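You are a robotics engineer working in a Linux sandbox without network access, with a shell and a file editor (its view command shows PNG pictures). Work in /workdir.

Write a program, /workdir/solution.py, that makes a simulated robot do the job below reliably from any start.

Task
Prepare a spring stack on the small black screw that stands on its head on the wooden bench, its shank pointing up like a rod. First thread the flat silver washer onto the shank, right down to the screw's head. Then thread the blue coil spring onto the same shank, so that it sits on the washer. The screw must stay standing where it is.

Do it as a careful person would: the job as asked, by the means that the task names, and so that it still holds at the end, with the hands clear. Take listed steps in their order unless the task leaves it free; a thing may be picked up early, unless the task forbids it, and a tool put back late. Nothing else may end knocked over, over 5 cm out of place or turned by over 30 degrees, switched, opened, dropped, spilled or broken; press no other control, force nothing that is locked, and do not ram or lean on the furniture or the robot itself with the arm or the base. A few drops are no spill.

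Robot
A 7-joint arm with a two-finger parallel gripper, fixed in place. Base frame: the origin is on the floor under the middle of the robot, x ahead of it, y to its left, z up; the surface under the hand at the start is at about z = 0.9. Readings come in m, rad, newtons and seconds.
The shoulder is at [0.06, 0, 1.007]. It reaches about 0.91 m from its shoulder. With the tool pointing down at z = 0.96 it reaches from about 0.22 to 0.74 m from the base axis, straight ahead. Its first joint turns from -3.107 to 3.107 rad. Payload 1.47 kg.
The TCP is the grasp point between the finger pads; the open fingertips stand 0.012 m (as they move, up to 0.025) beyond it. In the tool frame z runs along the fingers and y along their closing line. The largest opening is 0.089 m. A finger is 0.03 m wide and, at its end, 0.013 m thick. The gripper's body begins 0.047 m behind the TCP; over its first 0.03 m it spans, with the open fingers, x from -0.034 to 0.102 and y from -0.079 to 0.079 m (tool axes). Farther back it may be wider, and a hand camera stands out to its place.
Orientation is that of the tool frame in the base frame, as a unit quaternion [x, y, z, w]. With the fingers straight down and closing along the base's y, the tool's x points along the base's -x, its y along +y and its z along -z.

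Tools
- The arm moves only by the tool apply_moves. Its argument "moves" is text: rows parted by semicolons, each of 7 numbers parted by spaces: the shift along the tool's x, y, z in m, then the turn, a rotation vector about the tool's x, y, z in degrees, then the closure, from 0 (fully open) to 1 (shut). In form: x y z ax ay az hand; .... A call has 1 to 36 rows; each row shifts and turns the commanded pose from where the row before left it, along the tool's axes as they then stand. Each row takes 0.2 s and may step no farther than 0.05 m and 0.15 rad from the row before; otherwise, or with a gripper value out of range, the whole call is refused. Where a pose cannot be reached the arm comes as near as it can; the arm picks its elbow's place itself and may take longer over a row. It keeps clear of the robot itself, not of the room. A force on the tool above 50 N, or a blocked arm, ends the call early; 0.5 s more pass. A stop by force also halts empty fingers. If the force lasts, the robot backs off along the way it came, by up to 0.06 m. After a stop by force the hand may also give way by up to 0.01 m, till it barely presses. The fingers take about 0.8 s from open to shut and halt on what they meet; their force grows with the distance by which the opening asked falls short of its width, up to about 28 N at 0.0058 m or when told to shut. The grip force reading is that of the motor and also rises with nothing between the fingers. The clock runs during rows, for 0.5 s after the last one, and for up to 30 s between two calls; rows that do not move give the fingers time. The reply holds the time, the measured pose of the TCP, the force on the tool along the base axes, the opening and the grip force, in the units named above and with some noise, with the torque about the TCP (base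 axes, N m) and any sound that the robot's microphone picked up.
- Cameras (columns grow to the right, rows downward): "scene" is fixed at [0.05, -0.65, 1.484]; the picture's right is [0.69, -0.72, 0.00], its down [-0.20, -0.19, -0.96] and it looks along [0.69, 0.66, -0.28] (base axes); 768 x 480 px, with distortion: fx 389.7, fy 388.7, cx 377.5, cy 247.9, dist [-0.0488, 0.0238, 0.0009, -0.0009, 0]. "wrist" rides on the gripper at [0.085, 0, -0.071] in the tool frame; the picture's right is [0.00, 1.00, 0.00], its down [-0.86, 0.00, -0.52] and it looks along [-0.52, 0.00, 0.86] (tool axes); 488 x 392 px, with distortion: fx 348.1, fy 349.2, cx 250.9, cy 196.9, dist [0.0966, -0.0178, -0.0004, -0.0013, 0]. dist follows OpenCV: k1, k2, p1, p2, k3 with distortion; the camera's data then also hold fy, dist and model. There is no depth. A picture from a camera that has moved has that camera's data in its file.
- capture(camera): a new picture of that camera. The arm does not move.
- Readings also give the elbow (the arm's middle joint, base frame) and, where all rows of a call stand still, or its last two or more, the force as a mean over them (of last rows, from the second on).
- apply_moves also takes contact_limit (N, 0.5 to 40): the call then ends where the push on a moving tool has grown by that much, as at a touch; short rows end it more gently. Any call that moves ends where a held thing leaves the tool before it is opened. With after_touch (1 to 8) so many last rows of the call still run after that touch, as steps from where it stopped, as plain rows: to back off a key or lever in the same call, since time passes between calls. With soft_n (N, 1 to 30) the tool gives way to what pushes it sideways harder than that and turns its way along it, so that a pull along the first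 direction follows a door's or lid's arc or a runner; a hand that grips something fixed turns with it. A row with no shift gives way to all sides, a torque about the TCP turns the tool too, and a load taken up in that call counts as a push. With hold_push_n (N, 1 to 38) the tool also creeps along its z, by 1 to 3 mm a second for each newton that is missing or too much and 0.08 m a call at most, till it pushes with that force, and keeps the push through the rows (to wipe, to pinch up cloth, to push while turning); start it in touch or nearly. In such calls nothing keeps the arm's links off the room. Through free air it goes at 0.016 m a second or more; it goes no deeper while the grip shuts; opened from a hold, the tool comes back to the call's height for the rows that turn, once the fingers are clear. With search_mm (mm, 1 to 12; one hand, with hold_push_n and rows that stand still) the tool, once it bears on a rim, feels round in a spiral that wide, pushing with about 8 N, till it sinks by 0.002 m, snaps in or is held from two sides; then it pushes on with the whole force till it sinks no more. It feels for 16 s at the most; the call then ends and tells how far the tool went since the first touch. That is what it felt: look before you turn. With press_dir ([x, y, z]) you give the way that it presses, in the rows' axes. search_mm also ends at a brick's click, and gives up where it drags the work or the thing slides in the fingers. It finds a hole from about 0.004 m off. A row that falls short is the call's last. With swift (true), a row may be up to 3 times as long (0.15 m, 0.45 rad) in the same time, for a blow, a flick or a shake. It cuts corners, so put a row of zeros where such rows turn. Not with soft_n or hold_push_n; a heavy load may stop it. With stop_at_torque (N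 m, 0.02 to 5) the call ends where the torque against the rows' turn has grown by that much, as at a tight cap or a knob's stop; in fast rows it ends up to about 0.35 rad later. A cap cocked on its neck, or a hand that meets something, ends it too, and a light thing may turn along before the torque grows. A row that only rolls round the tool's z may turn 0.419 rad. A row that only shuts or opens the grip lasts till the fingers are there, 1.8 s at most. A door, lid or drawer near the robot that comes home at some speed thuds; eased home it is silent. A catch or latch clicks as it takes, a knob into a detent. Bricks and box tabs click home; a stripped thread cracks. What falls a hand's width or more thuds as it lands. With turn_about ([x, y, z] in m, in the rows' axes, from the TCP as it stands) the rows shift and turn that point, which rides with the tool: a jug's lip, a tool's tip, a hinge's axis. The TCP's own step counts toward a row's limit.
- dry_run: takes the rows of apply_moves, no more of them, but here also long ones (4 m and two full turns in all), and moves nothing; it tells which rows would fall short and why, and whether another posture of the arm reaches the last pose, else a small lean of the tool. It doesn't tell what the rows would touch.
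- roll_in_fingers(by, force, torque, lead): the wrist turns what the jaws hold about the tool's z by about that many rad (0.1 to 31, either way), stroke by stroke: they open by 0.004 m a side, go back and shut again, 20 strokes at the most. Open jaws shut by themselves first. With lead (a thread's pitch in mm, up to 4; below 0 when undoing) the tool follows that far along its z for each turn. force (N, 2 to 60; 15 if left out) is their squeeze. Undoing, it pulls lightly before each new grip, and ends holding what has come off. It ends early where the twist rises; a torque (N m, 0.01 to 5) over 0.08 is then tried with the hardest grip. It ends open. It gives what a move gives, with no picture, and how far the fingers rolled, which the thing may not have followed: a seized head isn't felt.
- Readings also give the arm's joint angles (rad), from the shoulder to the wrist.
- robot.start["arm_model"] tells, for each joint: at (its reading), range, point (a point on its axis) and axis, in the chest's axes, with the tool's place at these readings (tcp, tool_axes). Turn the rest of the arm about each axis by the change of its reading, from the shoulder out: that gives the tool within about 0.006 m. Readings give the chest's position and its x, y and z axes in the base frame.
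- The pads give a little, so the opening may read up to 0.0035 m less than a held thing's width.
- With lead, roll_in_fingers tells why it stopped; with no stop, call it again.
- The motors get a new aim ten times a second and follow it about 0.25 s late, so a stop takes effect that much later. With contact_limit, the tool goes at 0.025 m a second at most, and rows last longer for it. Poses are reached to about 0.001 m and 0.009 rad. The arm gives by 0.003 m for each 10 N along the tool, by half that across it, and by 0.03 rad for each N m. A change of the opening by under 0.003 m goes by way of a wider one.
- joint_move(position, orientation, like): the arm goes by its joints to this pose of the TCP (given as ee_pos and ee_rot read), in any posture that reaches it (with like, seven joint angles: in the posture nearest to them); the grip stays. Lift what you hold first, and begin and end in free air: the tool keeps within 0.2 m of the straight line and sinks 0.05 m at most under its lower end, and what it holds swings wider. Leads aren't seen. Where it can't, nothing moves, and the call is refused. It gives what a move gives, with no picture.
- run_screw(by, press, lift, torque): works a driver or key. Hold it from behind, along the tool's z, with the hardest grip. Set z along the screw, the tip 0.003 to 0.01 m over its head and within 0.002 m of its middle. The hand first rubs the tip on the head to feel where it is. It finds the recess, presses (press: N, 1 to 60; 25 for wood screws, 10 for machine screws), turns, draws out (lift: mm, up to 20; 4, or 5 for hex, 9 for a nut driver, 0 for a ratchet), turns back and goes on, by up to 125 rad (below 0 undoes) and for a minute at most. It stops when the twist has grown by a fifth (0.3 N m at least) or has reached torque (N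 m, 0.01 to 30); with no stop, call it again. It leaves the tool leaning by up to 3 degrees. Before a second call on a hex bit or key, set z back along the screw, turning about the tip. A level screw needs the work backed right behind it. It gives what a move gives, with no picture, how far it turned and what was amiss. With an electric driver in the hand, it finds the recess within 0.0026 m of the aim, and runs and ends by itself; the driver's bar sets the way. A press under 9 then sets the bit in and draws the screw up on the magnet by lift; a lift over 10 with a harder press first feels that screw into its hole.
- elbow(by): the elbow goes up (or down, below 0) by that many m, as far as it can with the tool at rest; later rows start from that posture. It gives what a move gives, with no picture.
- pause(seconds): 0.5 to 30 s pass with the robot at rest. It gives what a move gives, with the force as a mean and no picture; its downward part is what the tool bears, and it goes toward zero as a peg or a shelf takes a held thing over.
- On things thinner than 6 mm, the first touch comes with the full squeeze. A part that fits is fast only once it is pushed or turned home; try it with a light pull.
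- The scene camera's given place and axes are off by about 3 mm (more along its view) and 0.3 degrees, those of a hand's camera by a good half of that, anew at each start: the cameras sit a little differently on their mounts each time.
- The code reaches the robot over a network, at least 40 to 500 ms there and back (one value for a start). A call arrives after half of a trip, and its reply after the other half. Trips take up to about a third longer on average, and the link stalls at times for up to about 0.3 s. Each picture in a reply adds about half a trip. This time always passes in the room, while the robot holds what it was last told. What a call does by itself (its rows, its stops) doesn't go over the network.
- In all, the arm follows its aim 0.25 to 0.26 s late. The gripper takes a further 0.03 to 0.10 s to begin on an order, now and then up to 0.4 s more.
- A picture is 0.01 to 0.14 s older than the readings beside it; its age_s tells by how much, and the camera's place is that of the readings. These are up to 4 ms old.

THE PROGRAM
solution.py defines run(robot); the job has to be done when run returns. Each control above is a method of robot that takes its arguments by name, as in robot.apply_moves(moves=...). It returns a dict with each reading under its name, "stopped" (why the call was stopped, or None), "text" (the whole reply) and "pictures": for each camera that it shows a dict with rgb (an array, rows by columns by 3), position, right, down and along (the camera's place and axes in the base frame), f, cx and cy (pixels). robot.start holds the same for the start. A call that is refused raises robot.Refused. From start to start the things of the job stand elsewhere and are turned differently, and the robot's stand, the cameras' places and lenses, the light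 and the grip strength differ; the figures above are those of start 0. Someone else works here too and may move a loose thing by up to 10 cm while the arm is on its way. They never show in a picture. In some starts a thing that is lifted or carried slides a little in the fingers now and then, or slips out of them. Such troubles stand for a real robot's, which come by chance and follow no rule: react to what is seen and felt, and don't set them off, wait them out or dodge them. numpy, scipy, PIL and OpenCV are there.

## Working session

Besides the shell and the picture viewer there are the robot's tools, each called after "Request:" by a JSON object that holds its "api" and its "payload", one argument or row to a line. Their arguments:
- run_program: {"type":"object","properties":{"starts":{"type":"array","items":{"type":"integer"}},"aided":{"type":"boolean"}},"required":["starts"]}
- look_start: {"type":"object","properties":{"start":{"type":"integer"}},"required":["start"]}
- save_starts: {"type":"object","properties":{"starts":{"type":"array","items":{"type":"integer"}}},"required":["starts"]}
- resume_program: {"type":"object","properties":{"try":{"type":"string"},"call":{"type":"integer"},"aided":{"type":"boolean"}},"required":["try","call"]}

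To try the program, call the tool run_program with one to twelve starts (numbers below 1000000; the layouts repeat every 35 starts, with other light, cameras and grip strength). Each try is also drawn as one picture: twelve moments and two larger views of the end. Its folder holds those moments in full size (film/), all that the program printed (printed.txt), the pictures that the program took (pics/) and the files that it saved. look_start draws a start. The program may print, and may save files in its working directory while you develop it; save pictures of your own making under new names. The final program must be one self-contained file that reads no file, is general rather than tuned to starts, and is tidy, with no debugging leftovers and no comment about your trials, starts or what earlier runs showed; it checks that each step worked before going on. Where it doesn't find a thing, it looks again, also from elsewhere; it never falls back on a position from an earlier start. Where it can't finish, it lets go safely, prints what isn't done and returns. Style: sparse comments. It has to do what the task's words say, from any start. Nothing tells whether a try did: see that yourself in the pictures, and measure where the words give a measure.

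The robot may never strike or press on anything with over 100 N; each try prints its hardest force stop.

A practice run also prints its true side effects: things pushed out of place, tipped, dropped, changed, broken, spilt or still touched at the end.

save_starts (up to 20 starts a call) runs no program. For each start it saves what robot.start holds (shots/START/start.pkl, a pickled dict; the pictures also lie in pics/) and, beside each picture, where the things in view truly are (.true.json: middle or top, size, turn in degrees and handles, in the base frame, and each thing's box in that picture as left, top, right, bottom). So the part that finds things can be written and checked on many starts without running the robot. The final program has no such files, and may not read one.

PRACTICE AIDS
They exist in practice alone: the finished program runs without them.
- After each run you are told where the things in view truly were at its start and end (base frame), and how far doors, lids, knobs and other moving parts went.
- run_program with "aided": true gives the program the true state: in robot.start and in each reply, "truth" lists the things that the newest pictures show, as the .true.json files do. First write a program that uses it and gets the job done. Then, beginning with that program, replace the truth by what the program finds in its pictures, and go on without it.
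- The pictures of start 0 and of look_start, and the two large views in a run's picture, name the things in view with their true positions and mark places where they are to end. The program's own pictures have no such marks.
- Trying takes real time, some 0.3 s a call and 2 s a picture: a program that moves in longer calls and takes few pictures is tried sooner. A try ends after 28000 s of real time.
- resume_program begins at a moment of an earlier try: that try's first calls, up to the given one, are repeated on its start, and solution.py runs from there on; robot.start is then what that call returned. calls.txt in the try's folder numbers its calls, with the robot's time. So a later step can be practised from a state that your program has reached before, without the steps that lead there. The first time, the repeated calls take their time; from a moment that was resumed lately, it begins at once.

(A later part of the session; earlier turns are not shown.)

View /workdir/v/a.png

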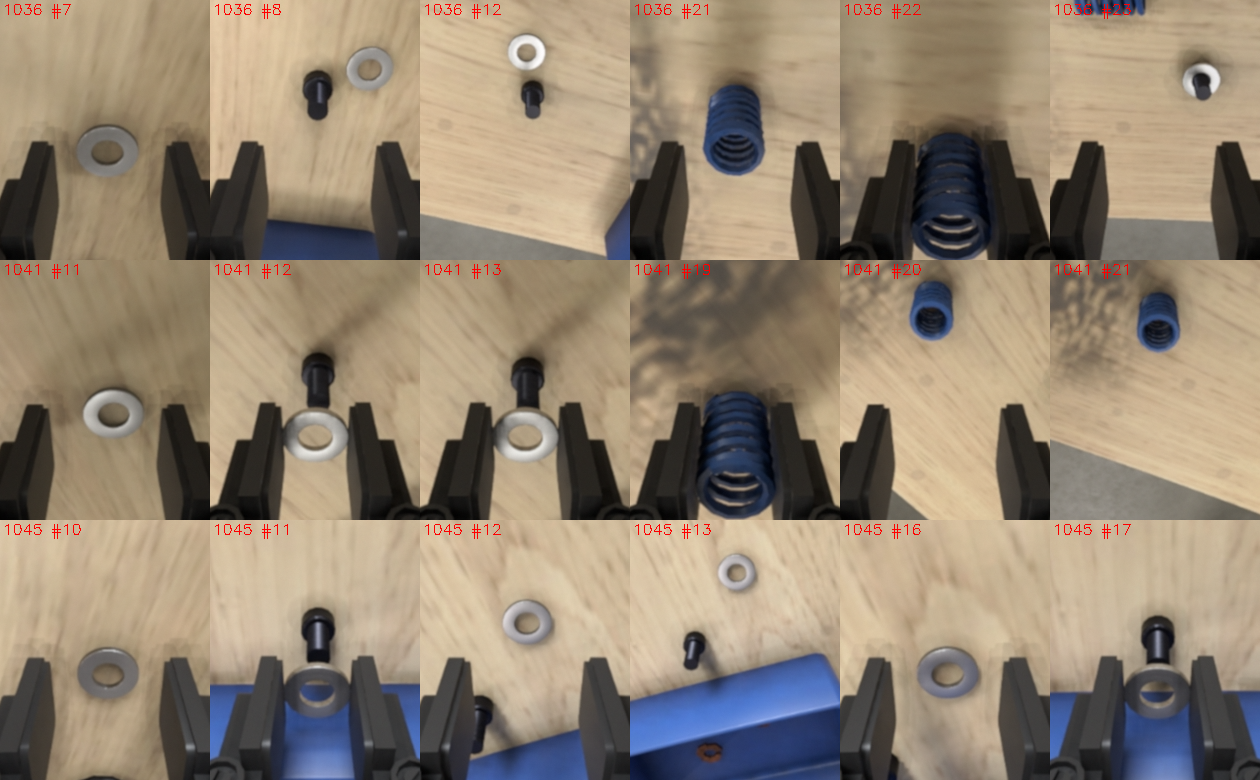

